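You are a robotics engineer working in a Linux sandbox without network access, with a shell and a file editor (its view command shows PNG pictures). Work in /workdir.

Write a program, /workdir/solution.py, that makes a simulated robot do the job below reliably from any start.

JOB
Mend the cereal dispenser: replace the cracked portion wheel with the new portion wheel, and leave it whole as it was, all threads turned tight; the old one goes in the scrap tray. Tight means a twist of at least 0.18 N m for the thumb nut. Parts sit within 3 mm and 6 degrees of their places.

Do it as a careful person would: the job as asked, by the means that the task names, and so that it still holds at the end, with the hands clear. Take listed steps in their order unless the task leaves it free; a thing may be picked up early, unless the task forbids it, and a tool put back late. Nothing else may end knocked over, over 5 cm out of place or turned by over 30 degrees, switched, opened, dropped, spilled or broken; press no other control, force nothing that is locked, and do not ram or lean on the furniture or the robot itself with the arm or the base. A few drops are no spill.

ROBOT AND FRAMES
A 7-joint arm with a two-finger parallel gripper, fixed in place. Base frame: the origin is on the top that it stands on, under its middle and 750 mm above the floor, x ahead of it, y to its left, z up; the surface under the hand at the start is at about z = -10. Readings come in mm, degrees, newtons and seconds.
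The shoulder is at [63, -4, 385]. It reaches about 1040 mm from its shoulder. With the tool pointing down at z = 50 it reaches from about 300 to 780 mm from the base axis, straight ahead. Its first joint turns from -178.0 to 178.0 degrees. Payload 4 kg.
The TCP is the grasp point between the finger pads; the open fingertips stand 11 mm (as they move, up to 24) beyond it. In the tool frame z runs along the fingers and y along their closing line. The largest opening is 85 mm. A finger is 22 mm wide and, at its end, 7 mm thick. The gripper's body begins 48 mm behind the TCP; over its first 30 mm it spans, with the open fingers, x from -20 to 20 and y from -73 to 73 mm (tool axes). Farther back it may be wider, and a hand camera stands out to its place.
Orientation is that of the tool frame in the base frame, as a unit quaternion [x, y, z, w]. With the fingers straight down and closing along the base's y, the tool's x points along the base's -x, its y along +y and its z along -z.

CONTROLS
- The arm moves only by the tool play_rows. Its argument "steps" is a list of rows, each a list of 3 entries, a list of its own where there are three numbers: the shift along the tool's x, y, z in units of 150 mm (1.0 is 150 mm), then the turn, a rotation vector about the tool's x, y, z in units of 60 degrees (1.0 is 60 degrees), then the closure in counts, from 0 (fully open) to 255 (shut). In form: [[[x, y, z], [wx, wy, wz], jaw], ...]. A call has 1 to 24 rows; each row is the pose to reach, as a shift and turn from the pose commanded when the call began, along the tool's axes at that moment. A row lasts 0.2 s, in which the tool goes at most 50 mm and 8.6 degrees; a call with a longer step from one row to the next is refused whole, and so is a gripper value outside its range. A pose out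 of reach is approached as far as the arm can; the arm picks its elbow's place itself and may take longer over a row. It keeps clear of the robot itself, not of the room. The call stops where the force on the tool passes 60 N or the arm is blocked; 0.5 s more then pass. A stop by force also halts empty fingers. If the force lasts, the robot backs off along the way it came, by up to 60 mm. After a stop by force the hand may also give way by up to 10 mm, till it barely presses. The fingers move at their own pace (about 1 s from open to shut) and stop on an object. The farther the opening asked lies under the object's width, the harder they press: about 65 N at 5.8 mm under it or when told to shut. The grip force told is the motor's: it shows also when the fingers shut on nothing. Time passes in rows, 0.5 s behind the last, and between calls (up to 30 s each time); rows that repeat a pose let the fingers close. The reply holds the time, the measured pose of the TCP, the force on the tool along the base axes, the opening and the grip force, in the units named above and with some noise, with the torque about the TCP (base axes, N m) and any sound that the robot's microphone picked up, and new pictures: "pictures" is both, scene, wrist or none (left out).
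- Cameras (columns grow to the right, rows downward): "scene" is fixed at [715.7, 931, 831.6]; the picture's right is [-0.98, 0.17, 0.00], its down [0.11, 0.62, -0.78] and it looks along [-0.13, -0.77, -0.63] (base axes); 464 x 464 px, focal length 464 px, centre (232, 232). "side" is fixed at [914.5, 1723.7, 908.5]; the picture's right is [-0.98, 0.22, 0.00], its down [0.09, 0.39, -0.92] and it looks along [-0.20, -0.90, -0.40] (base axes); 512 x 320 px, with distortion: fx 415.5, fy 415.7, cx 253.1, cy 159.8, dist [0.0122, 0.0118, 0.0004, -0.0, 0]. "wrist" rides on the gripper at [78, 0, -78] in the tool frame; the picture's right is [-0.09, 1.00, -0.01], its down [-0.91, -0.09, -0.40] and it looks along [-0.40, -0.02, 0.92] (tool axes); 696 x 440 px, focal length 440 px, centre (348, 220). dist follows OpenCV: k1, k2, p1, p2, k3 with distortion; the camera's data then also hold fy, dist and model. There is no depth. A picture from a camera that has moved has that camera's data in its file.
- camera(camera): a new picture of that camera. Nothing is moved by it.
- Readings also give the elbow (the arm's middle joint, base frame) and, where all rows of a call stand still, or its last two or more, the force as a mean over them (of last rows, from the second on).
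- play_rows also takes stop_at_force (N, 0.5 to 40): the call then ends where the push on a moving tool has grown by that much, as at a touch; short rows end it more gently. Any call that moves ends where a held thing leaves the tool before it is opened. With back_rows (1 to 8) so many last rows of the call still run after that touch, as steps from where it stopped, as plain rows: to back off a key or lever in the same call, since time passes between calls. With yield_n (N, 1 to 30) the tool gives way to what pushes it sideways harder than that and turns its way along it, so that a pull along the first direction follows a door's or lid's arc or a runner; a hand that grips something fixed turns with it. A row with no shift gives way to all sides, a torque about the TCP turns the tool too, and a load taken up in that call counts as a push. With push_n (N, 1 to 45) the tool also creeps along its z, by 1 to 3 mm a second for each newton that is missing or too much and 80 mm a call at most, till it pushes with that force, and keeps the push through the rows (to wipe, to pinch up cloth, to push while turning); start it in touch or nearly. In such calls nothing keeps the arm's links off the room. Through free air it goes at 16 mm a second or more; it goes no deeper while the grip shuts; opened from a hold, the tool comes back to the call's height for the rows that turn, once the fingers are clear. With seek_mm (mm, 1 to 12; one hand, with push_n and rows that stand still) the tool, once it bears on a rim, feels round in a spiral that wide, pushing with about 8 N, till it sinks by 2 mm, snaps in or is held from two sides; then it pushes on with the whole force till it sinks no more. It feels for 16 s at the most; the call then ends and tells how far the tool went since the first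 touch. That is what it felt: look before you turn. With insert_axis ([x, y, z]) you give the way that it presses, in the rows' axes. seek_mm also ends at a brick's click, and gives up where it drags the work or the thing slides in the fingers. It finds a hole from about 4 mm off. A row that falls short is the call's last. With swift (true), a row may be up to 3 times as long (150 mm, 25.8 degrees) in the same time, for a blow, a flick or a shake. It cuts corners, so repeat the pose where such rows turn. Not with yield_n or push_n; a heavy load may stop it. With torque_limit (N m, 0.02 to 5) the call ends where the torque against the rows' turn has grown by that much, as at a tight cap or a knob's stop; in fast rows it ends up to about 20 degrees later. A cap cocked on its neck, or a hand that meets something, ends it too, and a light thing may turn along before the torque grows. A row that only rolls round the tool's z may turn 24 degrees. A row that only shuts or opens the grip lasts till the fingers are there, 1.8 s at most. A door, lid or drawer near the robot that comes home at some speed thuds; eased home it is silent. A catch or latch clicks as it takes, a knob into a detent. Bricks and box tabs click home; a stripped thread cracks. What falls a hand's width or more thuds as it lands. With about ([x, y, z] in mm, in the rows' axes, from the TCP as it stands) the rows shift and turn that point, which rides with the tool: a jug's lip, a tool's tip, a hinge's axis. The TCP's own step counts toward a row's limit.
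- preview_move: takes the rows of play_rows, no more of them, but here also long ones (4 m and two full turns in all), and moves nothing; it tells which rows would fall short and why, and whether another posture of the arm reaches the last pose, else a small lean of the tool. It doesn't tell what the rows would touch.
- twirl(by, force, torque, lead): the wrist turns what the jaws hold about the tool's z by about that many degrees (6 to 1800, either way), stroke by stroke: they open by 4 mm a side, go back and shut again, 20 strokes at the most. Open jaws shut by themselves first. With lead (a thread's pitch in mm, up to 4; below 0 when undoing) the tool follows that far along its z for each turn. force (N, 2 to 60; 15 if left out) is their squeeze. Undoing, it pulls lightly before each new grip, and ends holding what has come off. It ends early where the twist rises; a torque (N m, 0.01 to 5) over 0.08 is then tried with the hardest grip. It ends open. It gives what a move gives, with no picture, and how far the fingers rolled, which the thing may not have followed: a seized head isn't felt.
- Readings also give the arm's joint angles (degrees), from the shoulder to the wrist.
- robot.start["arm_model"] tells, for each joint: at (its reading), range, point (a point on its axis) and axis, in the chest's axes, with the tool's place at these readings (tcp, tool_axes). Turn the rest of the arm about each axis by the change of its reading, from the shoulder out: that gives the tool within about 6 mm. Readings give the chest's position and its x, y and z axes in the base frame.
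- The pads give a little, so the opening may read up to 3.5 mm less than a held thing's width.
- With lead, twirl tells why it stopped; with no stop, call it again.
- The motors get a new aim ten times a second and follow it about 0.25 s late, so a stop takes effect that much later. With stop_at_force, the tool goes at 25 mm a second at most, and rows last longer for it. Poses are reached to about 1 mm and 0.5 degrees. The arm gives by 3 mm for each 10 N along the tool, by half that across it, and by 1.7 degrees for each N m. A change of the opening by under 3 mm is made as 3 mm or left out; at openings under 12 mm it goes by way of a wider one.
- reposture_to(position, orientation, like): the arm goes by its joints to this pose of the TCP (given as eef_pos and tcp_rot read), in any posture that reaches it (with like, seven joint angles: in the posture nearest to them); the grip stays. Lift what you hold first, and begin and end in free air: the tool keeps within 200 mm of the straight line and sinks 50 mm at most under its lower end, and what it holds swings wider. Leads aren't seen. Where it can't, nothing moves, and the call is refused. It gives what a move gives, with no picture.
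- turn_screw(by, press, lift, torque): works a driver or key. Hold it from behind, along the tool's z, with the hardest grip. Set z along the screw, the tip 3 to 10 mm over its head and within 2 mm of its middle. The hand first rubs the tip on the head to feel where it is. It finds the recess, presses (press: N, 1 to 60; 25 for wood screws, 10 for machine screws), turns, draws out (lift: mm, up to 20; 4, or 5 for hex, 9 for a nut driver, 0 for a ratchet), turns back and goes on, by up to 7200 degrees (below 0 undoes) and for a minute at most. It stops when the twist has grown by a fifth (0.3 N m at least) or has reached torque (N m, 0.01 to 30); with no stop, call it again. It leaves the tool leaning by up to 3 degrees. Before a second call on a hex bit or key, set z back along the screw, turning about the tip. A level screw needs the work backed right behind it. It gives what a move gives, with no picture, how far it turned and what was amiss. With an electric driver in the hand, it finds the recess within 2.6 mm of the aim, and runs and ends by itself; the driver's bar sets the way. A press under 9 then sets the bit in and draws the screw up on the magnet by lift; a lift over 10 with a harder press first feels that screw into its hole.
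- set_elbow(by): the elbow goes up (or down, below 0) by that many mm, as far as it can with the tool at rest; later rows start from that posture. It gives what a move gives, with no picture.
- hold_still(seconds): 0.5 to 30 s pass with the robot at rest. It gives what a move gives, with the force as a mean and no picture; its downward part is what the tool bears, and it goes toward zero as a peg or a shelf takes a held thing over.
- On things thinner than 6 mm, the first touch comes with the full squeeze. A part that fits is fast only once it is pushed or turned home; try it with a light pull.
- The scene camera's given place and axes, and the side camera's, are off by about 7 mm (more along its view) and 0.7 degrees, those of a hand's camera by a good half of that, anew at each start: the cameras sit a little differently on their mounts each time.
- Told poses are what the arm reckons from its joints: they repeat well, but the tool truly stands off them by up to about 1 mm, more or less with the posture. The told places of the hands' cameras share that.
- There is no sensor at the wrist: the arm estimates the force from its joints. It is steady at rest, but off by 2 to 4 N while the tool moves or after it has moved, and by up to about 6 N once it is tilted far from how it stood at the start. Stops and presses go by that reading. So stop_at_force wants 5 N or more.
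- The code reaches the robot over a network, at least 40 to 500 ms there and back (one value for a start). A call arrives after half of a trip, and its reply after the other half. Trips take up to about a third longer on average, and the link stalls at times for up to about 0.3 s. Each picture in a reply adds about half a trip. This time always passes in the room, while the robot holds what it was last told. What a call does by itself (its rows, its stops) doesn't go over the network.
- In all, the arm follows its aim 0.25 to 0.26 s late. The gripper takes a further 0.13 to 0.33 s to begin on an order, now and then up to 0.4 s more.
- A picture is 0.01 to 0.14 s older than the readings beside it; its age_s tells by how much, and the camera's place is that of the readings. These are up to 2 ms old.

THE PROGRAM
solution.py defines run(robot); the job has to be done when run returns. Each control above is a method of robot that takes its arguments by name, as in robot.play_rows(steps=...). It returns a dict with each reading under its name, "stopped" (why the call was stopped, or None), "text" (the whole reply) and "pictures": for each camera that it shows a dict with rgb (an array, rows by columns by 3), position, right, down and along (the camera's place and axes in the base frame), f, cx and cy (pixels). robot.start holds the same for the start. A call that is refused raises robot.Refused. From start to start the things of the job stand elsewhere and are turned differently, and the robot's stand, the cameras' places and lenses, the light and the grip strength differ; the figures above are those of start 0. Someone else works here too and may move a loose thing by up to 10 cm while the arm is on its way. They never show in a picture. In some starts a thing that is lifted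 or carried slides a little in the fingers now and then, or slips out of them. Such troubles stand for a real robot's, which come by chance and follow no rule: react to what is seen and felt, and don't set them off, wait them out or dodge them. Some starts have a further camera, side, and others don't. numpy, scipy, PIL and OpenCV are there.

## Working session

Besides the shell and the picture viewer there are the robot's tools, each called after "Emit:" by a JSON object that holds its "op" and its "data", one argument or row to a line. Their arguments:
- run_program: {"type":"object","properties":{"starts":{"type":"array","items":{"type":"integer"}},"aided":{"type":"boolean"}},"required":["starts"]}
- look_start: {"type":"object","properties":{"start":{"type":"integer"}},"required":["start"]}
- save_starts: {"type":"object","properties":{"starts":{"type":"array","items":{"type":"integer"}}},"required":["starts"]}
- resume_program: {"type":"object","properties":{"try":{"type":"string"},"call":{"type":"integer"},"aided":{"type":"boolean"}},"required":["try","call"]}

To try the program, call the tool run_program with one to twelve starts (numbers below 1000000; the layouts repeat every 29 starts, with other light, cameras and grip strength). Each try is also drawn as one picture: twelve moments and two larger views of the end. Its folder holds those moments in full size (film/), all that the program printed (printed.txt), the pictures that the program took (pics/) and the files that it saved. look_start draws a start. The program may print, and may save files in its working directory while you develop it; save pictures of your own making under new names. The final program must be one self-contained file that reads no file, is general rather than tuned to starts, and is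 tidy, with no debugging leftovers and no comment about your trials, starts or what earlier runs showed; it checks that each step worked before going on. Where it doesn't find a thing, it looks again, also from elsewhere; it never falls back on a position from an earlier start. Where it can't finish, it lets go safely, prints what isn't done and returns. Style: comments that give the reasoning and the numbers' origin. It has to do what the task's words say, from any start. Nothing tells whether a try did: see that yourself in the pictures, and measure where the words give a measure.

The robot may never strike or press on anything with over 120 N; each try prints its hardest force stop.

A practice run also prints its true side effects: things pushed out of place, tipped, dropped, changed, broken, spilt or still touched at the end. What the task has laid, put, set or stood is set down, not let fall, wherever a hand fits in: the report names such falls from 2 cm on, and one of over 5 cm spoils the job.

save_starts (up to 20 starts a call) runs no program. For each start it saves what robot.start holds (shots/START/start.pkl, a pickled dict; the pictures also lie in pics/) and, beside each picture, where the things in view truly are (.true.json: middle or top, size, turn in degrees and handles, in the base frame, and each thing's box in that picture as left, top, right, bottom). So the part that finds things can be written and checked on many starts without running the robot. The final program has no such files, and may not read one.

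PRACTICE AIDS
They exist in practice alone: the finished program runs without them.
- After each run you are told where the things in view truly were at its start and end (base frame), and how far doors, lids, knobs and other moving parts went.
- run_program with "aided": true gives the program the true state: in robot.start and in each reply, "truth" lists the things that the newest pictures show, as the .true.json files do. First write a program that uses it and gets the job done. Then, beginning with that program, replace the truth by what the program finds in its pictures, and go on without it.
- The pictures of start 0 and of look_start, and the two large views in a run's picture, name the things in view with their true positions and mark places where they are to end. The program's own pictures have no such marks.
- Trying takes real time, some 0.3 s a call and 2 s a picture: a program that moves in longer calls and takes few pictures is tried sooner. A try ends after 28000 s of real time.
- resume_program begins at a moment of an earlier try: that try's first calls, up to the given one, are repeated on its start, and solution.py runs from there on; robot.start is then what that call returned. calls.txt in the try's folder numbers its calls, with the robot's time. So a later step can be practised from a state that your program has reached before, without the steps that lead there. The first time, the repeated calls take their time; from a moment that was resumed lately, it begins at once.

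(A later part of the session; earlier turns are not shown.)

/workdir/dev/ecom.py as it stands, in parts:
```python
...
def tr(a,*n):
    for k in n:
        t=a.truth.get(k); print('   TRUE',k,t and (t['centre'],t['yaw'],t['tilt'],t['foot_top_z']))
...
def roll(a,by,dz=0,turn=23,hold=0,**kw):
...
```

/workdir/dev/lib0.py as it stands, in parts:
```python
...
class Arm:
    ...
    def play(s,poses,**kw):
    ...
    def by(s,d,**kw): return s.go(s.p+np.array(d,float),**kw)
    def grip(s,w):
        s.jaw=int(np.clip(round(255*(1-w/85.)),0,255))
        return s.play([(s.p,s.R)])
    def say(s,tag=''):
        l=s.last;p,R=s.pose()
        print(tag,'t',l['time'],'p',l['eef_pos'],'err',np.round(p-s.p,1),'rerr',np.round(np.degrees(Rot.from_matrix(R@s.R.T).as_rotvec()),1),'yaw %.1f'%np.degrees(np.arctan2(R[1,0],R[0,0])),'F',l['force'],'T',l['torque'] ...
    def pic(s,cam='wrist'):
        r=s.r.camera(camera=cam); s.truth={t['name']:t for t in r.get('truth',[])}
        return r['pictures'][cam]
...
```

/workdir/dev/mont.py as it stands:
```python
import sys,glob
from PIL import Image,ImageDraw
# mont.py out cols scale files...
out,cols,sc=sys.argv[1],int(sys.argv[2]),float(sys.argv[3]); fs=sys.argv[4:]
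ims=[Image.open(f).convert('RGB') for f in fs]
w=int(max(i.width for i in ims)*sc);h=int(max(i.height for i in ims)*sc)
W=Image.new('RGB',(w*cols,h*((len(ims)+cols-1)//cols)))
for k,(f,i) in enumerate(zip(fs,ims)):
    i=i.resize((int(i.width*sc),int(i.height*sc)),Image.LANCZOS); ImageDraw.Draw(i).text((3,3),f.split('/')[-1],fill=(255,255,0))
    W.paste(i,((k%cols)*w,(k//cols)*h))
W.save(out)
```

```bash
cd /workdir; cat runs/012*/printed.txt | grep -v settle | sed 's/: the force on.*//; s/ err .* yaw/ yaw/; s/.mean force[^]]*\]//' | cut -c1-400; tail -2 runs/012*/calls.txt
```

```text
[21.9, 43.0, 9.4, 90.8, -8.5, 47.2, -135.8]
 t 865.8 p [554.4, 143.3, 260.2] yaw 9.9 F [-1.2, -0.5, 0.1] T [0.08, -0.11, 0.01] w 40.4 g 0.0 stop None []
[1.4, 38.1, -24.9, 84.0, 17.0, 61.9, -19.8] [318.0, -0.1, 716.9]
elbow t 867.1 p [554.4, 143.6, 260.3] yaw 9.6 F [-0.6, 0.7, 0.4] T [-0.1, 0.11, -0.02] w 40.4 g 0.1 stop None ['out of reach, approached as far as the arm can: row 1']
[7.0, 36.6, -15.0, 84.3, 10.1, 60.7, -14.5] [308.1, 25.2, 723.9]
grip t 875.7 p [479.4, 271.0, 91.3] yaw 9.6 F [-0.3, 0.2, 1.5] T [0.06, -0.01, -0.13] w 4.8 g 62.3 stop None [']
   TRUE cereal hopper ([554.0, 143.0, 175.0], -141.0, 0, [124.0, 227.0])
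cereal hopper off (3, 0) left 5.7 t 885.1 p [567.7, 86.8, 210.7] yaw 9.8 F [-0.2, 1.5, 0.4] T [-0.18, 0.44, 0.02] w 4.8 g 61.4 stop stopped in row 6
cereal hopper off (0, 3) left -3.0 t 890.0 p [565.0, 90.0, 204.1] yaw 9.8 F [-2.8, -0.2, 4.7] T [-0.19, 0.09, 0.11] w 4.8 g 62.1 stop None []
cereal hopper off (-3, 0) left -3.0 t 895.1 p [562.2, 87.2, 204.1] yaw 9.6 F [1.7, 0.2, 5.6] T [0.04, 0.24, -0.11] w 4.8 g 61.5 stop None []
cereal hopper off (0, -3) left -3.0 t 900.3 p [564.7, 85.1, 204.0] yaw 9.6 F [-2.2, 2.6, 3.5] T [0.17, -0.04, 0.02] w 4.8 g 62.0 stop None []
cereal hopper off (1.5, 0) left -3.0 t 905.5 p [566.1, 86.9, 204.1] yaw 9.9 F [-2.3, 0.8, 5.3] T [-0.1, 0.4, 0.15] w 4.8 g 61.9 stop None []
cereal hopper off (0, 1.5) left -3.0 t 910.6 p [564.7, 88.3, 203.9] yaw 9.6 F [-1.7, 0.7, 3.9] T [-0.22, 0.08, 0.05] w 4.8 g 62.1 stop None []
cereal hopper off (-1.5, 0) left -3.0 t 915.7 p [562.9, 87.4, 204.0] yaw 9.6 F [-0.5, 2.2, 4.5] T [-0.42, 0.15, 0.03] w 4.8 g 62.0 stop None []
cereal hopper off (0, -1.5) left -3.0 t 919.8 p [564.5, 85.8, 203.9] yaw 9.8 F [-2.0, 2.0, 3.4] T [-0.07, 0.09, -0.08] w 4.8 g 61.9 stop None []
cereal hopper off (0, 0) left -3.0 t 924.9 p [564.7, 87.5, 204.1] yaw 9.8 F [-1.5, 0.3, 3.6] T [0.01, -0.15, 0.05] w 4.8 g 62.5 stop None []
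   TRUE cereal hopper ([555.0, 144.0, 155.0], -141.0, 0, [103.0, 206.0])
seek t 934.4 p [567.2, 87.5, 204.1] yaw 10.4 F [-1.7, 0.8, 1.0] T [-0.19, 0.08, 0.16] w 4.8 g 62.1 stop stopped in row 5: it sank and bears again, or is held from two sides;  [', 'the tool went since the first touch: [0.1, -2.1, -7.2]']
stopped in row 5: it sank and bears again, or is held from two sides; the commanded pose is now the measured one
   TRUE cereal hopper ([556.0, 144.0, 155.0], -141.0, 0, [103.0, 207.0])
   TRUE cereal hopper ([535.0, 134.0, 157.0], -112.0, 10, [91.0, 223.0])
grip t 948.0 p [619.6, 379.9, 33.4] yaw 10.4 F [0.1, -0.2, 0.6] T [0.11, 0.06, 0.06] w 24.4 g 64.6 stop None [']
   TRUE hopper lid ([555.0, 144.0, 238.0], -143.0, 0, [222.0, 254.0])
hopper lid off (3, 0) left 15.7 t 956.1 p [558.5, 144.6, 257.2] yaw 10.6 F [-0.5, 1.4, 0.2] T [-0.01, 0.02, -0.02] w 24.4 g 64.6 stop stopped in row 4
hopper lid off (0, 3) left 15.7 t 960.5 p [554.3, 146.7, 257.2] yaw 10.3 F [0.4, 0.5, 1.7] T [-0.17, 0.08, -0.19] w 24.4 g 64.0 stop stopped in row 4
hopper lid off (-3, 0) left 15.6 t 964.9 p [551.1, 143.7, 257.1] yaw 10.3 F [0.0, 2.1, 0.5] T [-0.45, -0.06, 0.01] w 24.4 g 64.6 stop stopped in row 3
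hopper lid off (0, -3) left 15.3 t 969.4 p [555.3, 143.2, 256.8] yaw 10.6 F [-1.2, 0.1, 0.8] T [-0.17, -0.05, 0.2] w 24.4 g 64.1 stop stopped in row 4
hopper lid off (1.5, 0) left 15.7 t 973.9 p [557.1, 144.5, 257.2] yaw 10.6 F [0.0, 0.9, 0.6] T [-0.35, 0.08, 0.04] w 24.4 g 64.5 stop stopped in row 4
hopper lid off (0, 1.5) left 15.7 t 978.4 p [554.2, 145.8, 257.2] yaw 10.6 F [0.0, 1.1, 0.8] T [-0.2, 0.17, 0.04] w 24.4 g 65.0 stop stopped in row 4
hopper lid off (-1.5, 0) left 15.3 t 982.8 p [553.0, 144.2, 256.8] yaw 10.6 F [-1.2, 1.1, 0.5] T [-0.08, -0.08, -0.06] w 24.4 g 65.0 stop stopped in row 3
hopper lid off (0, -1.5) left 15.3 t 987.2 p [555.0, 142.4, 256.8] yaw 10.5 F [-1.4, 1.4, 0.7] T [-0.28, -0.03, -0.05] w 24.4 g 64.4 stop stopped in row 3
hopper lid off (0, 0) left 15.4 t 991.6 p [555.4, 144.3, 256.9] yaw 10.7 F [0.3, 0.6, 0.2] T [-0.14, 0.06, -0.06] w 24.4 g 64.8 stop stopped in row 3
   TRUE hopper lid ([556.0, 144.0, 230.0], -142.0, 1, [213.0, 247.0])
SHORT t 996.0 p [558.0, 146.7, 257.0] yaw 10.6 F [-3.4, -0.7, 22.7] T [-0.52, -0.11, -0.09] w 24.4 g 64.6 stop None []
Traceback (most recent call last):
  File "solution.py", line 116, in run
    a.go(a.p+p-q,hold=1)
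    ~~~~^^^^^^^^^^^^^^^^
  File "solution.py", line 42, in go
    return s.play(ps,**kw)
           ~~~~~~^^^^^^^^^
  File "solution.py", line 37, in play
    if 'push_n' not in kw and 'yield_n' not in kw: raise SystemError('short')
                                                   ^^^^^^^^^^^^^^^^^^^^^^^^^^
SystemError: short
518 995.0 s play_rows
519 996.0 s play_rows
```

```bash
cd /workdir && grep -n -A8 '934.4' runs/012*/calls.txt; grep -A6 '375.6' runs/012*/calls.txt; cat > dev/e9.py <<'E'
def run(robot):
    a=Arm(robot,jaw=255); a.say()
    a.grip(30); a.say('open'); a.pic(); tr(a,'cereal hopper'); a.pic('scene')
    for i in range(5):
        a.by([0,0,7]); a.say(); a.pic(); tr(a,'cereal hopper')
E
cat dev/lib0.py dev/ecom.py dev/e9.py > solution.py
```

```text
465:465 934.4 s play_rows
466-466 934.6 s camera
467-467 936.0 s play_rows
468-468 937.1 s play_rows
469-469 938.4 s play_rows
470-470 938.5 s camera
471-471 940.6 s play_rows
472-472 941.9 s play_rows
473-473 944.1 s play_rows
89 375.6 s play_rows
90 377.2 s play_rows
91 378.5 s play_rows
92 378.7 s camera
93 380.4 s play_rows
94 383.6 s play_rows
95 385.4 s play_rows
```

Emit:
{"op": "resume_program", "data": {
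  "try": "012_start0",
  "call": 465,
  "aided": true
}}

```text
start 0: the program ran to its end; ended at 942 s after 13 calls; force stops 0; side effects: none; picture: runs/013_start0/film.png
truly, at the start (base frame, mm): portion wheel middle [403.0, 82.0, 15.0], turned 101.0 degrees; baffle plate middle [559.0, 138.0, 109.0], turned -143.0 degrees; cereal stirrer middle [547.0, 139.0, 133.0], turned -143.0 degrees; cereal hopper middle [555.0, 144.0, 155.0], turned -143.0 degrees; hopper lid middle [555.0, 144.0, 215.0], turned -143.0 degrees; thumb nut middle [555.0, 144.0, 150.0], turned -143.0 degrees; cracked portion wheel middle [555.0, 144.0, 99.0], turned -143.0 degrees; scrap top [311.0, -68.0, -5.0], turned -161.0 degrees
truly, at the end (base frame, mm): portion wheel middle [554.0, 145.0, 99.0], turned 100.0 degrees; baffle plate middle [559.0, 139.0, 109.0], turned -143.0 degrees; cereal stirrer middle [547.0, 139.0, 133.0], turned -145.0 degrees; cereal hopper middle [540.0, 139.0, 158.0], turned -120.0 degrees; hopper lid middle [620.0, 379.0, 6.0], turned -143.0 degrees; thumb nut middle [555.0, 144.0, 150.0], turned -171.0 degrees; cracked portion wheel middle [311.0, -68.0, 19.0], turned -142.0 degrees; scrap top [311.0, -68.0, -5.0], turned -161.0 degrees; scrap tray middle [311.0, -68.0, 7.0], turned -161.0 degrees; leaflet middle [915.0, 140.0, 114.0], turned -137.0 degrees
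 t 934.4 p [567.3, 87.7, 204.1] err [0. 0. 0.] rerr [0. 0. 0.] yaw 10.4 F [-1.7, 0.8, 1.0] T [-0.19, 0.08, 0.16] w 4.8 g 61.9 stop stopped in row 5: it sank and bears again, or is held from two sides;  ['mean force: [-1.9, 0.54, 6.76]', 'the tool went since the first touch: [0.1, -2.1, -7.2]']
open t 935.9 p [567.3, 87.7, 204.1] err [0. 0. 0.] rerr [0. 0. 0.] yaw 10.4 F [-1.5, 0.6, 0.6] T [-0.11, 0.0, 0.15] w 30.0 g 0.0 stop None ['mean force: [-1.42, 0.79, 0.76]']
   TRUE cereal hopper ([540.0, 139.0, 158.0], -120.0, 7, [97.0, 220.0])
 t 937.4 p [567.5, 87.5, 211.3] err [ 0.2 -0.2  0.2] rerr [0. 0. 0.] yaw 10.4 F [0.1, 0.6, -0.5] T [-0.2, 0.06, -0.07] w 30.0 g 0.1 stop None []
   TRUE cereal hopper ([540.0, 139.0, 158.0], -120.0, 7, [97.0, 220.0])
 t 938.5 p [567.3, 87.8, 218.1] err [0.  0.1 0. ] rerr [0. 0. 0.] yaw 10.4 F [-0.4, 1.2, 0.6] T [-0.14, 0.13, -0.08] w 30.0 g 0.1 stop None []
   TRUE cereal hopper ([540.0, 139.0, 158.0], -120.0, 7, [97.0, 220.0])
 t 939.7 p [567.1, 87.7, 224.7] err [-0.2  0.  -0.4] rerr [0. 0. 0.] yaw 10.4 F [-1.1, 0.9, 0.1] T [0.06, 0.01, 0.0] w 30.0 g 0.0 stop None []
   TRUE cereal hopper ([540.0, 139.0, 158.0], -120.0, 7, [97.0, 220.0])
 t 940.9 p [567.6, 87.4, 232.0] err [ 0.3 -0.3 -0.1] rerr [0. 0. 0.] yaw 10.4 F [-0.3, 2.0, -0.4] T [-0.22, 0.22, -0.13] w 30.0 g 0.1 stop None []
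   TRUE cereal hopper ([540.0, 139.0, 158.0], -120.0, 7, [97.0, 220.0])
 t 942.0 p [567.1, 87.3, 239.0] err [-0.2 -0.4 -0.1] rerr [0. 0. 0.] yaw 10.4 F [0.0, 1.1, -0.3] T [-0.14, 0.15, -0.14] w 30.0 g 0.0 stop None []
   TRUE cereal hopper ([540.0, 139.0, 158.0], -120.0, 7, [97.0, 220.0])
```

```bash
cd /workdir; python3 dev/mont.py v/m.png 3 0.8 $(ls runs/013_start0/pics/*wrist.png | head -5) $(ls runs/012_start0/pics/*wrist.png | sed -n 5p)
```

```text
(no output)
```

View /workdir/v/m.png

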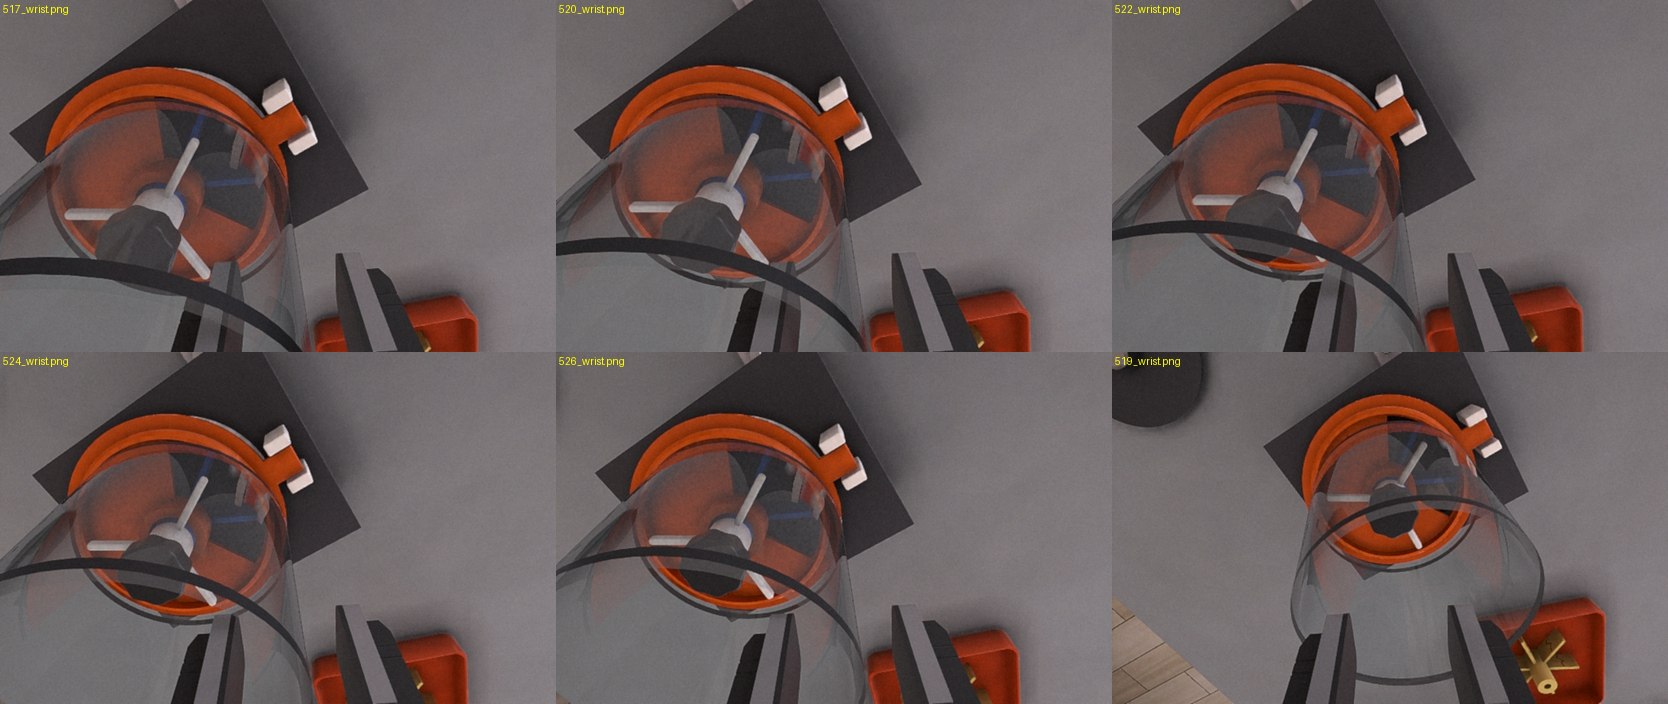

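```bash
cd /workdir && cat > dev/e9.py <<'E'
def run(robot):
    a=Arm(robot,jaw=255); a.say()
    for j in (250,246,242,238,234,228,220,200,165):
        a.jaw=j; a.play([(a.p,a.R)]); a.say(str(j)); a.pic(); tr(a,'cereal hopper')
E
cat dev/lib0.py dev/ecom.py dev/e9.py > solution.py
```

```text
(no output)
```

Emit:
{"op": "resume_program", "data": {
  "try": "012_start0",
  "call": 465,
  "aided": true
}}

```text
start 0: the program ran to its end; ended at 949 s after 18 calls; force stops 0; side effects: none; picture: runs/014_start0/film.png
truly, at the start (base frame, mm): portion wheel middle [403.0, 82.0, 15.0], turned 101.0 degrees; baffle plate middle [559.0, 138.0, 109.0], turned -143.0 degrees; cereal stirrer middle [547.0, 139.0, 133.0], turned -143.0 degrees; cereal hopper middle [555.0, 144.0, 155.0], turned -143.0 degrees; hopper lid middle [555.0, 144.0, 215.0], turned -143.0 degrees; thumb nut middle [555.0, 144.0, 150.0], turned -143.0 degrees; cracked portion wheel middle [555.0, 144.0, 99.0], turned -143.0 degrees; scrap top [311.0, -68.0, -5.0], turned -161.0 degrees
truly, at the end (base frame, mm): portion wheel middle [555.0, 145.0, 99.0], turned 101.0 degrees; baffle plate middle [560.0, 139.0, 109.0], turned -144.0 degrees; cereal stirrer middle [547.0, 139.0, 133.0], turned -145.0 degrees; cereal hopper middle [556.0, 145.0, 155.0], turned -140.0 degrees; hopper lid middle [620.0, 379.0, 6.0], turned -143.0 degrees; thumb nut middle [555.0, 144.0, 150.0], turned -171.0 degrees; cracked portion wheel middle [311.0, -68.0, 19.0], turned -142.0 degrees; scrap top [311.0, -68.0, -5.0], turned -161.0 degrees; scrap tray middle [311.0, -68.0, 7.0], turned -161.0 degrees; leaflet middle [915.0, 140.0, 114.0], turned -137.0 degrees
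. 0.] yaw 10.4 F [-1.7, 0.8, 1.0] T [-0.19, 0.08, 0.16] w 4.8 g 61.9 stop stopped in row 5: it sank and bears again, or is held from two sides;  ['mean force: [-1.9, 0.54, 6.76]', 'the tool went since the first touch: [0.1, -2.1, -7.2]']
250 t 935.8 p [567.3, 87.7, 204.1] err [0. 0. 0.] rerr [0. 0. 0.] yaw 10.4 F [-1.5, 1.0, 1.0] T [-0.16, 0.05, 0.13] w 4.8 g 36.3 stop None ['mean force: [-1.45, 0.87, 0.81]']
   TRUE cereal hopper ([556.0, 144.0, 155.0], -141.0, 0, [103.0, 207.0])
246 t 937.5 p [567.3, 87.7, 204.1] err [0. 0. 0.] rerr [0. 0. 0.] yaw 10.4 F [-1.4, 1.0, 0.9] T [-0.16, 0.06, 0.12] w 4.8 g 29.3 stop None ['mean force: [-1.39, 0.92, 0.83]']
   TRUE cereal hopper ([556.0, 144.0, 155.0], -141.0, 0, [103.0, 207.0])
242 t 939.2 p [567.3, 87.8, 204.1] err [0.  0.1 0. ] rerr [0. 0. 0.] yaw 10.4 F [-1.5, 0.9, 1.0] T [-0.14, 0.05, 0.13] w 4.8 g 17.6 stop None ['mean force: [-1.39, 0.92, 0.84]']
   TRUE cereal hopper ([556.0, 144.0, 155.0], -141.0, 0, [103.0, 207.0])
238 t 941.1 p [567.3, 88.0, 204.3] err [0.  0.3 0.2] rerr [0. 0. 0.] yaw 10.4 F [-0.3, 1.3, -0.7] T [-0.19, 0.29, 0.0] w 6.0 g 0.5 stop None ['mean force: [-1.16, 0.84, 0.41]']
   TRUE cereal hopper ([556.0, 145.0, 155.0], -140.0, 0, [103.0, 206.0])
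234 t 942.2 p [567.3, 88.0, 204.2] err [0.  0.3 0.1] rerr [0. 0. 0.] yaw 10.4 F [-0.2, 1.6, -0.8] T [-0.18, 0.27, 0.0] w 6.0 g 0.2 stop None ['mean force: [-0.22, 1.55, -0.77]']
   TRUE cereal hopper ([556.0, 145.0, 155.0], -140.0, 0, [103.0, 206.0])
228 t 943.9 p [567.4, 87.5, 204.2] err [ 0.1 -0.2  0.1] rerr [0. 0. 0.] yaw 10.4 F [0.1, 0.6, -1.1] T [-0.18, 0.28, -0.01] w 8.4 g 0.1 stop None ['mean force: [0.0, 1.0, -1.03]']
   TRUE cereal hopper ([556.0, 145.0, 155.0], -140.0, 0, [103.0, 206.0])
220 t 945.6 p [567.4, 87.6, 204.2] err [ 0.1 -0.1  0.1] rerr [0. 0. 0.] yaw 10.4 F [0.1, 0.8, -1.3] T [-0.2, 0.28, -0.01] w 11.6 g 0.1 stop None ['mean force: [0.06, 0.71, -1.14]']
   TRUE cereal hopper ([556.0, 145.0, 155.0], -140.0, 0, [103.0, 206.0])
200 t 947.0 p [567.4, 87.6, 204.2] err [ 0.1 -0.1  0.1] rerr [0. 0. 0.] yaw 10.4 F [0.2, 0.8, -1.2] T [-0.19, 0.29, 0.01] w 18.4 g 0.1 stop None ['mean force: [0.05, 0.71, -1.17]']
   TRUE cereal hopper ([556.0, 145.0, 155.0], -140.0, 0, [103.0, 206.0])
165 t 948.5 p [567.4, 87.6, 204.2] err [ 0.1 -0.1  0.1] rerr [0. 0. 0.] yaw 10.4 F [0.0, 0.9, -1.2] T [-0.22, 0.26, 0.01] w 30.4 g 0.1 stop None ['mean force: [0.04, 0.71, -1.15]']
   TRUE cereal hopper ([556.0, 145.0, 155.0], -140.0, 0, [103.0, 206.0])
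```

```bash
cd /workdir; cat runs/014*/printed.txt | sed 's/: the force on.*//; s/ err .* yaw/ yaw/; s/.mean force[^]]*\]//' | cut -c1-200 | head -9
```

```text
 t 934.4 p [567.3, 87.7, 204.1] yaw 10.4 F [-1.7, 0.8, 1.0] T [-0.19, 0.08, 0.16] w 4.8 g 61.9 stop stopped in row 5: it sank and bears again, or is held from two sides;  [', 'the tool went since the 
250 t 935.8 p [567.3, 87.7, 204.1] yaw 10.4 F [-1.5, 1.0, 1.0] T [-0.16, 0.05, 0.13] w 4.8 g 36.3 stop None [']
   TRUE cereal hopper ([556.0, 144.0, 155.0], -141.0, 0, [103.0, 207.0])
246 t 937.5 p [567.3, 87.7, 204.1] yaw 10.4 F [-1.4, 1.0, 0.9] T [-0.16, 0.06, 0.12] w 4.8 g 29.3 stop None [']
   TRUE cereal hopper ([556.0, 144.0, 155.0], -141.0, 0, [103.0, 207.0])
242 t 939.2 p [567.3, 87.8, 204.1] yaw 10.4 F [-1.5, 0.9, 1.0] T [-0.14, 0.05, 0.13] w 4.8 g 17.6 stop None [']
   TRUE cereal hopper ([556.0, 144.0, 155.0], -141.0, 0, [103.0, 207.0])
238 t 941.1 p [567.3, 88.0, 204.3] yaw 10.4 F [-0.3, 1.3, -0.7] T [-0.19, 0.29, 0.0] w 6.0 g 0.5 stop None [']
   TRUE cereal hopper ([556.0, 145.0, 155.0], -140.0, 0, [103.0, 206.0])
```

```bash
cd /workdir && cat > dev/truth.py <<'E'
import json,glob,numpy as np
def start_truth(s):
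    T={}
    for f in glob.glob(f'/workdir/shots/{s}/pics/*.true.json'):
        for t in json.load(open(f))['things']: T[t['name']]=t
    return T
if __name__=='__main__':
    names=['cracked portion wheel','portion wheel','baffle plate','cereal stirrer','thumb nut','cereal hopper','hopper lid']
    A=[];Z=[];Y=[]
    for s in range(29):
        T=start_truth(s)
        A.append(np.concatenate([T[n]['size'] for n in names])); Z.append(np.concatenate([T[n]['foot_top_z'] for n in names]+[[T['scrap']['top'][2],0]]))
    A=np.array(A);Z=np.array(Z)
    sc=A.sum(1); sc/= (sc/A[:,18]).mean()*124
    print(np.round(sc,4))
    d=(A*sc[:,None]).sum(0)/(sc**2).sum()
    h=((Z-Z[:,2:3])*sc[:,None]).sum(0)/(sc**2).sum()
    zt=(Z[:,:14]-h[:14]*sc[:,None]).mean(1); print(np.round(zt,2))
    for i,n in enumerate(names): print(n,np.round(d[3*i:3*i+3],2),np.round(h[2*i:2*i+2],2))
    print(h[14],np.abs(A-d*sc[:,None]).max(0).round(1), np.abs(Z-zt[:,None]-h*sc[:,None]).max(0).round(1))
E
python3 dev/truth.py; cat runs/008_start0/pics/126_wrist.json; ls runs/008_start0/pics/*.png runs/006_start0/pics/*.png runs/009_start0/pics/*.png | xargs -n1 basename | cut -c1-3 | tr '\n' ' '
python3 - <<'E'
from PIL import Image
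ims=[('008','142',(230,120,450,340)),('008','122',(220,100,440,320)),('008','117',(270,180,400,310)),('006','077',(270,150,430,310)),('008','167',(400,80,620,300)),('006','023',(280,280,440,440))]
W=Image.new('RGB',(1800,1200))
for k,(r,n,b) in enumerate(ims):
    W.paste(Image.open(f'/workdir/runs/{r}_start0/pics/{n}_wrist.png').crop(b).resize((600,600),Image.BICUBIC).point(lambda v:255*(v/255)**0.7),((k%3)*600,(k//3)*600))
W.save('/workdir/v/m.png')
E
```

```text
[0.9988 0.9889 1.1009 1.0086 1.0566 0.9957 1.1009 1.0726 1.0806 1.0025
 1.0566 1.0246 1.064  1.064  1.0345 1.0135 1.0726 1.064  0.9852 1.0418
 0.9877 1.0086 1.0628 1.0154 1.0037 1.04   1.0221 1.0228 0.9945]
[-9.62 -2.5  -7.68 -3.59 -4.35 -0.63 -0.89 -5.51 -1.94 -5.4  -2.99 -2.75
 -9.06 -7.06 -5.79 -9.04 -0.01 -1.91 -3.79 -8.93 -4.48 -5.16 -5.89 -9.72
 -5.92 -6.39 -6.56 -2.35 -2.11]
cracked portion wheel [101.52  89.81  49.  ] [ 84.64 133.44]
portion wheel [101.52  89.81  49.  ] [ 0.   48.89]
baffle plate [125.77 141.84  18.87] [108.99 127.83]
cereal stirrer [63.63 73.47 18.87] [133.44 152.22]
thumb nut [31.28 31.28 15.04] [152.55 167.62]
cereal hopper [120.46 120.46 103.42] [112.83 216.18]
hopper lid [124.   124.    31.95] [208.71 240.66]
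3.9640210265165146 [0.4 0.6 0.5 0.4 0.6 0.5 0.6 0.7 0.5 0.5 0.5 0.5 0.5 0.5 0.4 0.6 0.6 0.6
 0.5 0.5 0.5] [0.6 0.5 0.7 0.5 0.5 0.5 0.5 0.5 0.6 0.6 0.5 0.6 0.5 0.5 2.7 5.1]
{"position": [572.9, 147.3, 327.3], "right": [0.0826, -0.9965, -0.0127], "down": [-0.9924, -0.0834, 0.0905], "along": [-0.0912, 0.0051, -0.9958], "f": 440.5, "cx": 348.0, "cy": 220.0, "age_s": 0.04}000 000 000 003 007 011 014 018 023 025 028 035 040 044 049 051 055 062 068 072 077 080 085 088 109 117 122 126 131 133 135 142 146 150 156 159 161 167 171 175 182 184 186 192 197 200 203 207 210 219 242 245 255 274 277 287 308 311 335 355 
```

View /workdir/v/m.png

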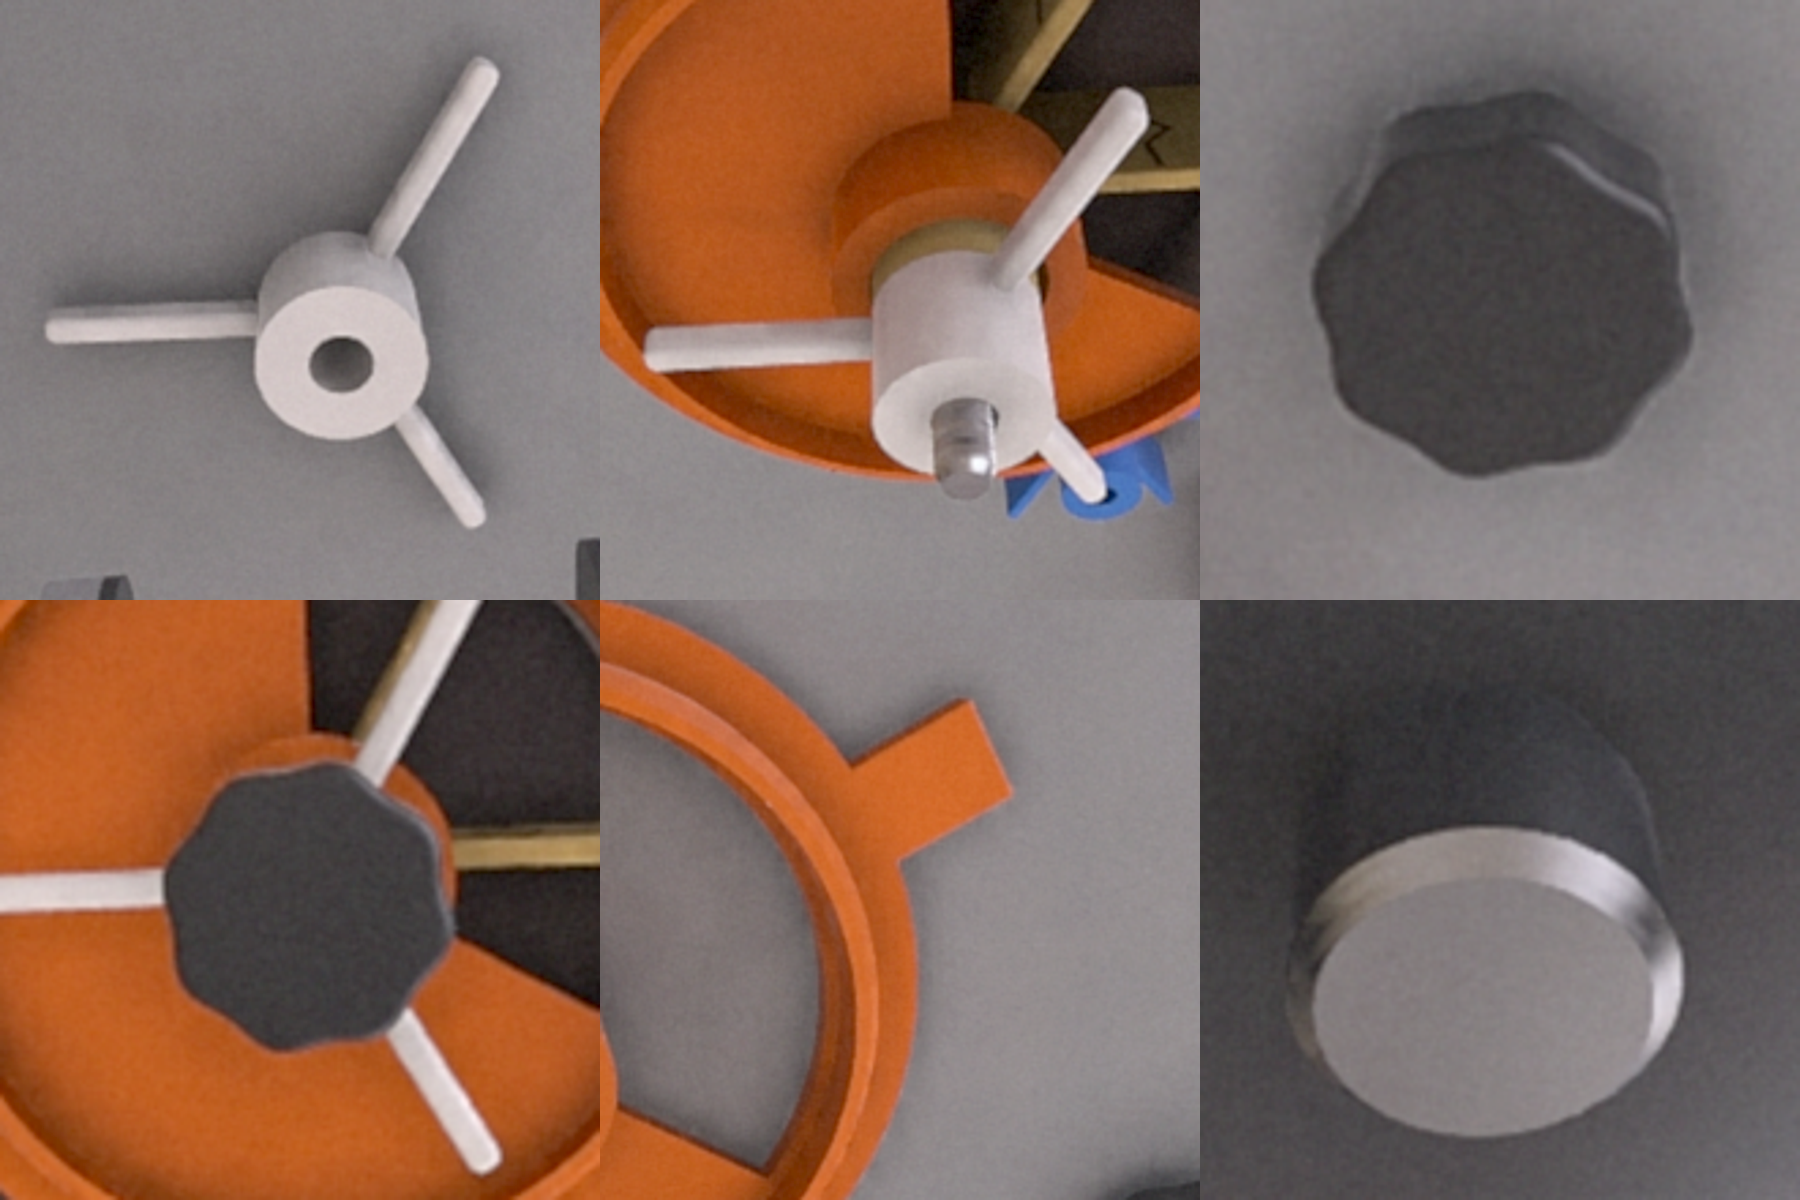

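```bash
cd /workdir && mkdir -p src && cat > src/10_geometry.py <<'E'


# ---------------------------------------------------------------- geometry

def frame(position=(0, 0, 0), rotation=None):
    """A rigid pose as a 4 x 4 matrix."""
    pose = np.eye(4)
    pose[:3, 3] = position
    if rotation is not None:
        pose[:3, :3] = rotation
    return pose


def turn(degrees):
    """The rotation matrix of a rotation vector in degrees."""
    return Rotation.from_rotvec(np.radians(degrees)).as_matrix()


def turn_of(rotation):
    """The rotation vector, in degrees, of a rotation matrix or a pose."""
    return np.degrees(Rotation.from_matrix(rotation[:3, :3]).as_rotvec())


def upright(xy, z, yaw=0.0):
    """The pose of a thing that stands with its foot at the height z."""
    return frame((xy[0], xy[1], z), turn((0, 0, yaw)))


def pointing_down(xy, z, yaw):
    """The pose of the tool with its fingers down and its camera toward the heading yaw."""
    return upright(xy, z, yaw) @ frame(rotation=turn((180, 0, 0)))


def shifted(pose, x=0.0, y=0.0, z=0.0):
    return frame((x, y, z)) @ pose


def nudged(pose, change):
    """The pose moved in its own axes by three shifts (mm) and a rotation vector (degrees)."""
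    return pose @ frame(change[:3], turn(change[3:6]))


def carried(pose, points):
    return points @ pose[:3, :3].T + pose[:3, 3]


def heading(vector):
    return float(np.degrees(np.arctan2(vector[1], vector[0])))


def toward(degrees):
    angle = np.radians(degrees)
    return np.stack([np.cos(angle), np.sin(angle)], axis=-1)


def yaw_of(pose):
    return heading(pose[:, 0])


def tilt_of(pose):
    return float(np.degrees(np.arccos(np.clip(pose[2, 2], -1, 1))))


def wrapped(angle, period=360.0):
    return (angle + period / 2) % period - period / 2


def unit(vectors):
    return vectors / np.maximum(norm(vectors, axis=-1, keepdims=True), 1e-9)


def grid(middle, reach, step):
    """The points of a square grid round middle, as rows of x, y."""
    line = np.arange(-(reach // step), reach // step + 1) * step
    return np.stack(np.meshgrid(line, line), axis=-1).reshape(-1, 2) + np.asarray(middle)[:2]
E
cat > src/00_head.py <<'E'
import cv2
import numpy as np
from numpy.linalg import inv, norm
from scipy.spatial.transform import Rotation
E
cat > dev/shape0.py <<'E'
def arc(radius, first=0.0, last=360.0):
    """Points of a circle, or a part of one, about 3 mm apart."""
    count = max(int(abs(last - first) / 6), int(np.radians(abs(last - first)) * radius / 3))
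    whole = abs(last - first) == 360
    return radius * toward(np.linspace(first, last, count, endpoint=not whole))


def bar(angle, near, far, width, aside=0.0):
    """A rectangle that runs outward along the heading angle."""
    corners = np.array([(near, -width / 2), (far, -width / 2), (far, width / 2), (near, width / 2)])
    return (corners + (0, aside)) @ turn((0, 0, angle))[:2, :2].T


class Shape:
    CELL, HALF = 0.5, 130.0

    def __init__(self, *prisms):
        size = int(2 * self.HALF / self.CELL)
        self.top = np.full((size, size), -np.inf, np.float32)
        self.bottom = np.full((size, size), np.inf, np.float32)
        rows = []
        for low, high, *loops in prisms:
            cover = np.zeros((size, size), np.uint8)
            cv2.fillPoly(cover, [np.int32((loop + self.HALF) / self.CELL * 16) for loop in loops], 1, shift=4)
            self.top[cover > 0] = np.maximum(self.top[cover > 0], high)
            self.bottom[cover > 0] = np.minimum(self.bottom[cover > 0], low)
            for loop in [loops[0]] + [hole[::-1] for hole in loops[1:]]:
                rows += self._edges(loop, low, high)
        self.points, self.along, self.face_a, self.face_b = np.array(rows).transpose(1, 0, 2)
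        self.height = self.points[:, 2].max()
        self.radius = norm(self.points[:, :2], axis=1).max()

    @staticmethod
    def _edges(loop, low, high):
        sides = np.roll(loop, -1, axis=0) - loop
        along = np.c_[unit(sides), np.zeros(len(loop))]
        out = np.cross(along, (0, 0, 1))
        rows = []
        for i, (corner, side) in enumerate(zip(loop, sides)):
            count = max(1, int(norm(side) / 2))
            for share in (np.arange(count) + 0.5) / count:
                for z, up in ((low, -1), (high, 1)):
                    rows.append(((*(corner + share * side), z), along[i], out[i], (0, 0, up)))
            for z in np.arange(low + 2, high - 1.9, max(3, (high - low) / 10)):
                rows.append(((*corner, z), (0, 0, 1), out[i - 1], out[i]))
        return rows

    def holds(self, points):
        cell = np.clip(np.rint((points[..., :2] + self.HALF) / self.CELL), 0, len(self.top) - 1).astype(int)
        z = points[..., 2]
        return (z < self.top[cell[..., 1], cell[..., 0]]) & (z > self.bottom[cell[..., 1], cell[..., 0]])

    def outline(self, eye):
        ray = unit(self.points - eye)
        keep = (ray * self.face_a).sum(1) * (ray * self.face_b).sum(1) < 0
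        points, ray = self.points[keep], ray[keep]
        out = unit(np.cross(self.along[keep], ray))
        out *= np.sign((out * (self.face_a + self.face_b)[keep]).sum(1))[:, None]
        span = np.hypot(2 * self.radius, self.height)
        steps = np.arange(-span, span, 1.5)[:, None, None] * ray
        free = ~(self.holds(points + 0.9 * out + steps) | self.holds(points + 2.5 * out + steps)).any(0)
        return points[free], self.along[keep][free], out[free]
E
cat > dev/geo.py <<'E'
exec(open('/workdir/src/00_head.py').read()+open('/workdir/src/10_geometry.py').read()+open('/workdir/dev/shape0.py').read())
import json,glob
from scipy.optimize import least_squares
def load(n):
    f=[x for x in glob.glob(f'/workdir/runs/00[689]_start0/pics/{n:03d}_wrist.png')][0]
    c=json.load(open(f[:-3]+'json')); im=cv2.imread(f)[:,:,::-1].astype(np.float32)
    R=Rotation.from_matrix(np.array([c['right'],c['down'],c['along']]).T).as_matrix()
    return dict(T=frame(c['position'],R),f=c['f'],c=np.array([c['cx']-.5,c['cy']-.5]),im=im,n=n)
def proj(v,M,P):
    q=carried(inv(v['T']@M),P); return q[:,:2]/q[:,2:]*v['f']+v['c']
CH={'dark':lambda i:-i.max(2),'orange':lambda i:i[...,0]-i[...,2],'white':lambda i:i.min(2),'blue':lambda i:i[...,2]-i[...,0],'yellow':lambda i:(i[...,0]+i[...,1])/2-i[...,2]}
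def match(v,M,shape,T,s,ch,reach):
    eye=carried(inv(T),(v['T']@M)[:3,3])/s
    P,A,O=shape.outline(eye)
    uv=proj(v,M,carried(T,P*s)); t=unit(proj(v,M,carried(T,(P+A*.3)*s))-uv); o=proj(v,M,carried(T,(P+O*.3)*s))-uv
    n=np.c_[t[:,1],-t[:,0]]; n*=np.sign((n*o).sum(1))[:,None]
    d=np.arange(-reach-1,reach+1.01,.5)
    im=cv2.GaussianBlur(CH[ch](v['im']),(0,0),0.7)
    pr=0
    for k in(-1.5,0,1.5):
        q=(uv[:,None]+d[None,:,None]*n[:,None]+k*t[:,None]).astype(np.float32)
        pr=pr+cv2.remap(im,q[...,0],q[...,1],cv2.INTER_CUBIC,borderMode=cv2.BORDER_REPLICATE)/3
    g=pr[:,:-2]-pr[:,2:]; dd=d[1:-1]
    i=g[:,1:-1].argmax(1)+1; r=np.arange(len(g)); a,b,c=g[r,i-1],g[r,i],g[r,i+1]
    ok=(b>4)&(b>=a)&(b>=c)&(uv>3).all(1)&(uv<[692,436]).all(1)
    e=dd[i]+.5*.5*(a-c)/np.minimum(a-2*b+c,-1e-6)
    return P[ok],n[ok],(uv+e[:,None]*n)[ok],uv[ok]
def show(items,name,cols=3,sc=.9):
    ims=[]
    for v,uv,e in items:
        im=cv2.resize((255*(v['im'][:,:,::-1]/255)**.75).astype(np.uint8),None,fx=sc,fy=sc,interpolation=cv2.INTER_CUBIC)
        for p,q in zip(uv,e):
            cv2.line(im,tuple(np.int32(((p+.5)*sc-.5)*16)),tuple(np.int32(((p+(q-p)*8+.5)*sc-.5)*16)),(0,255,0),1,cv2.LINE_AA,4)
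        cv2.putText(im,str(v['n']),(5,15),0,.5,(0,255,255)); ims.append(im)
    while len(ims)%cols: ims.append(ims[0]*0)
    cv2.imwrite(name,np.vstack([np.hstack(ims[i:i+cols]) for i in range(0,len(ims),cols)]))
LID=Shape((8,12,arc(66)),(12,34,arc(13)))
def baffle(ri=54,ro=58,h=10,w0=34,tw=16):
    return Shape((0,4,arc(67),np.r_[arc(ri,w0,180-w0),arc(19,180-w0,w0)],arc(13)),(0,4,bar(90,60,84,tw)),(0,h,arc(ro),arc(ri)),(0,20,arc(19),arc(13)))
if __name__=='__main__':
    B=baffle()
    sets=[(LID,'dark',222,[load(n) for n in (3,7,11,14,18,23)]),(B,'orange',116,[load(n) for n in (68,72,77,80,85)])]
    x=np.zeros(6+4+3); x[6:10]=555,144,-9.62,.938
    def un(x):
        M=nudged(np.eye(4),x[:6]); s=x[9]
        return M,s,[upright(x[6:8],x[8]+222*s,-143),upright(x[6:8]+x[10:12],x[8]+116*s,-143+x[12])]
    for reach in (20,12,6,3,3):
        M,s,Ts=un(x)
        ms=[(k,v,match(v,M,sh,Ts[k],s,ch,reach)) for k,(sh,ch,z,vs) in enumerate(sets) for v in vs]
        ms=[(k,v,[a[norm(m[0][:,:2],axis=1)>62] for a in m]) for k,v,m in ms]
        def res(x,split=False):
            M,s,Ts=un(x)
            r=[((proj(v,M,carried(Ts[k],P*s))-e)*n).sum(1) for k,v,(P,n,e,_) in ms]
            return r if split else np.concatenate(r+[x[:6]/[3,3,3,.4,.4,.4]])
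        x=least_squares(res,x,loss='cauchy',f_scale=reach/4,x_scale=[1]*9+[.01,1,1,1]).x
        print(np.round(x,3),[round(float(np.median(abs(r))),2) for r in res(x,1)])
    np.save('/workdir/dev/cal0.npy',x)
    M,s,Ts=un(x)
    for k,v,(P,n,e,_) in ms:
        r=least_squares(lambda d:((proj(v,M,carried(Ts[k],P*s)+d)-e)*n).sum(1),np.zeros(3),loss='cauchy',f_scale=.5)
        print(v['n'],np.round(r.x,2),np.median(abs(r.fun)).round(2))
    show([(v,*match(v,M,sets[k][0],Ts[k],s,sets[k][1],5)[:1:-1]) for k,v,_ in ms[2:]],'/workdir/v/m.png')
E
python3 dev/geo.py
```

```text
[ 7.98000e-01 -2.43900e+00  1.09390e+01 -3.03000e-01  5.33000e-01
 -1.00000e-01  5.54322e+02  1.44748e+02 -8.78100e+00  9.33000e-01
 -6.92000e-01 -1.30900e+00  3.11000e-01] [0.4, 0.5, 0.32, 0.61, 0.56, 0.71, 0.92, 0.52, 0.42, 0.55, 0.73]
[ 9.64000e-01 -2.48000e+00  1.11980e+01 -2.67000e-01  4.93000e-01
 -1.12000e-01  5.54374e+02  1.44773e+02 -8.87000e+00  9.33000e-01
 -6.84000e-01 -1.31600e+00  4.56000e-01] [0.33, 0.43, 0.35, 0.42, 0.35, 0.6, 0.74, 0.47, 0.31, 0.41, 0.52]
[ 9.96000e-01 -2.63600e+00  1.11820e+01 -2.63000e-01  4.80000e-01
 -1.73000e-01  5.54454e+02  1.44784e+02 -9.13100e+00  9.33000e-01
 -6.88000e-01 -1.30500e+00  6.18000e-01] [0.39, 0.33, 0.34, 0.33, 0.21, 0.67, 0.62, 0.37, 0.26, 0.32, 0.37]
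[ 1.02900e+00 -2.74700e+00  1.11420e+01 -2.72000e-01  4.74000e-01
 -2.70000e-01  5.54464e+02  1.44768e+02 -9.30500e+00  9.34000e-01
 -6.69000e-01 -1.27400e+00  7.02000e-01] [0.39, 0.29, 0.3, 0.28, 0.2, 0.68, 0.55, 0.36, 0.24, 0.32, 0.27]
[ 1.02900e+00 -2.75600e+00  1.11530e+01 -2.74000e-01  4.73000e-01
 -2.73000e-01  5.54463e+02  1.44766e+02 -9.29500e+00  9.34000e-01
 -6.68000e-01 -1.26800e+00  7.13000e-01] [0.39, 0.32, 0.26, 0.31, 0.22, 0.71, 0.56, 0.36, 0.22, 0.32, 0.31]
3 [-0.28  0.19  0.33] 0.11
7 [-0.11 -0.08 -0.24] 0.26
11 [0.3  0.09 0.32] 0.09
14 [-0.15 -0.07  0.3 ] 0.05
18 [ 0.11  0.07 -0.17] 0.11
23 [ 0.27 -0.09  0.11] 0.33
68 [ 0.35 -0.17 -0.3 ] 0.29
72 [-0.33 -0.08 -0.12] 0.26
77 [-0.09  0.09  0.22] 0.14
80 [ 0.06  0.04 -0.31] 0.28
85 [-0.08  0.02 -0.05] 0.23
```

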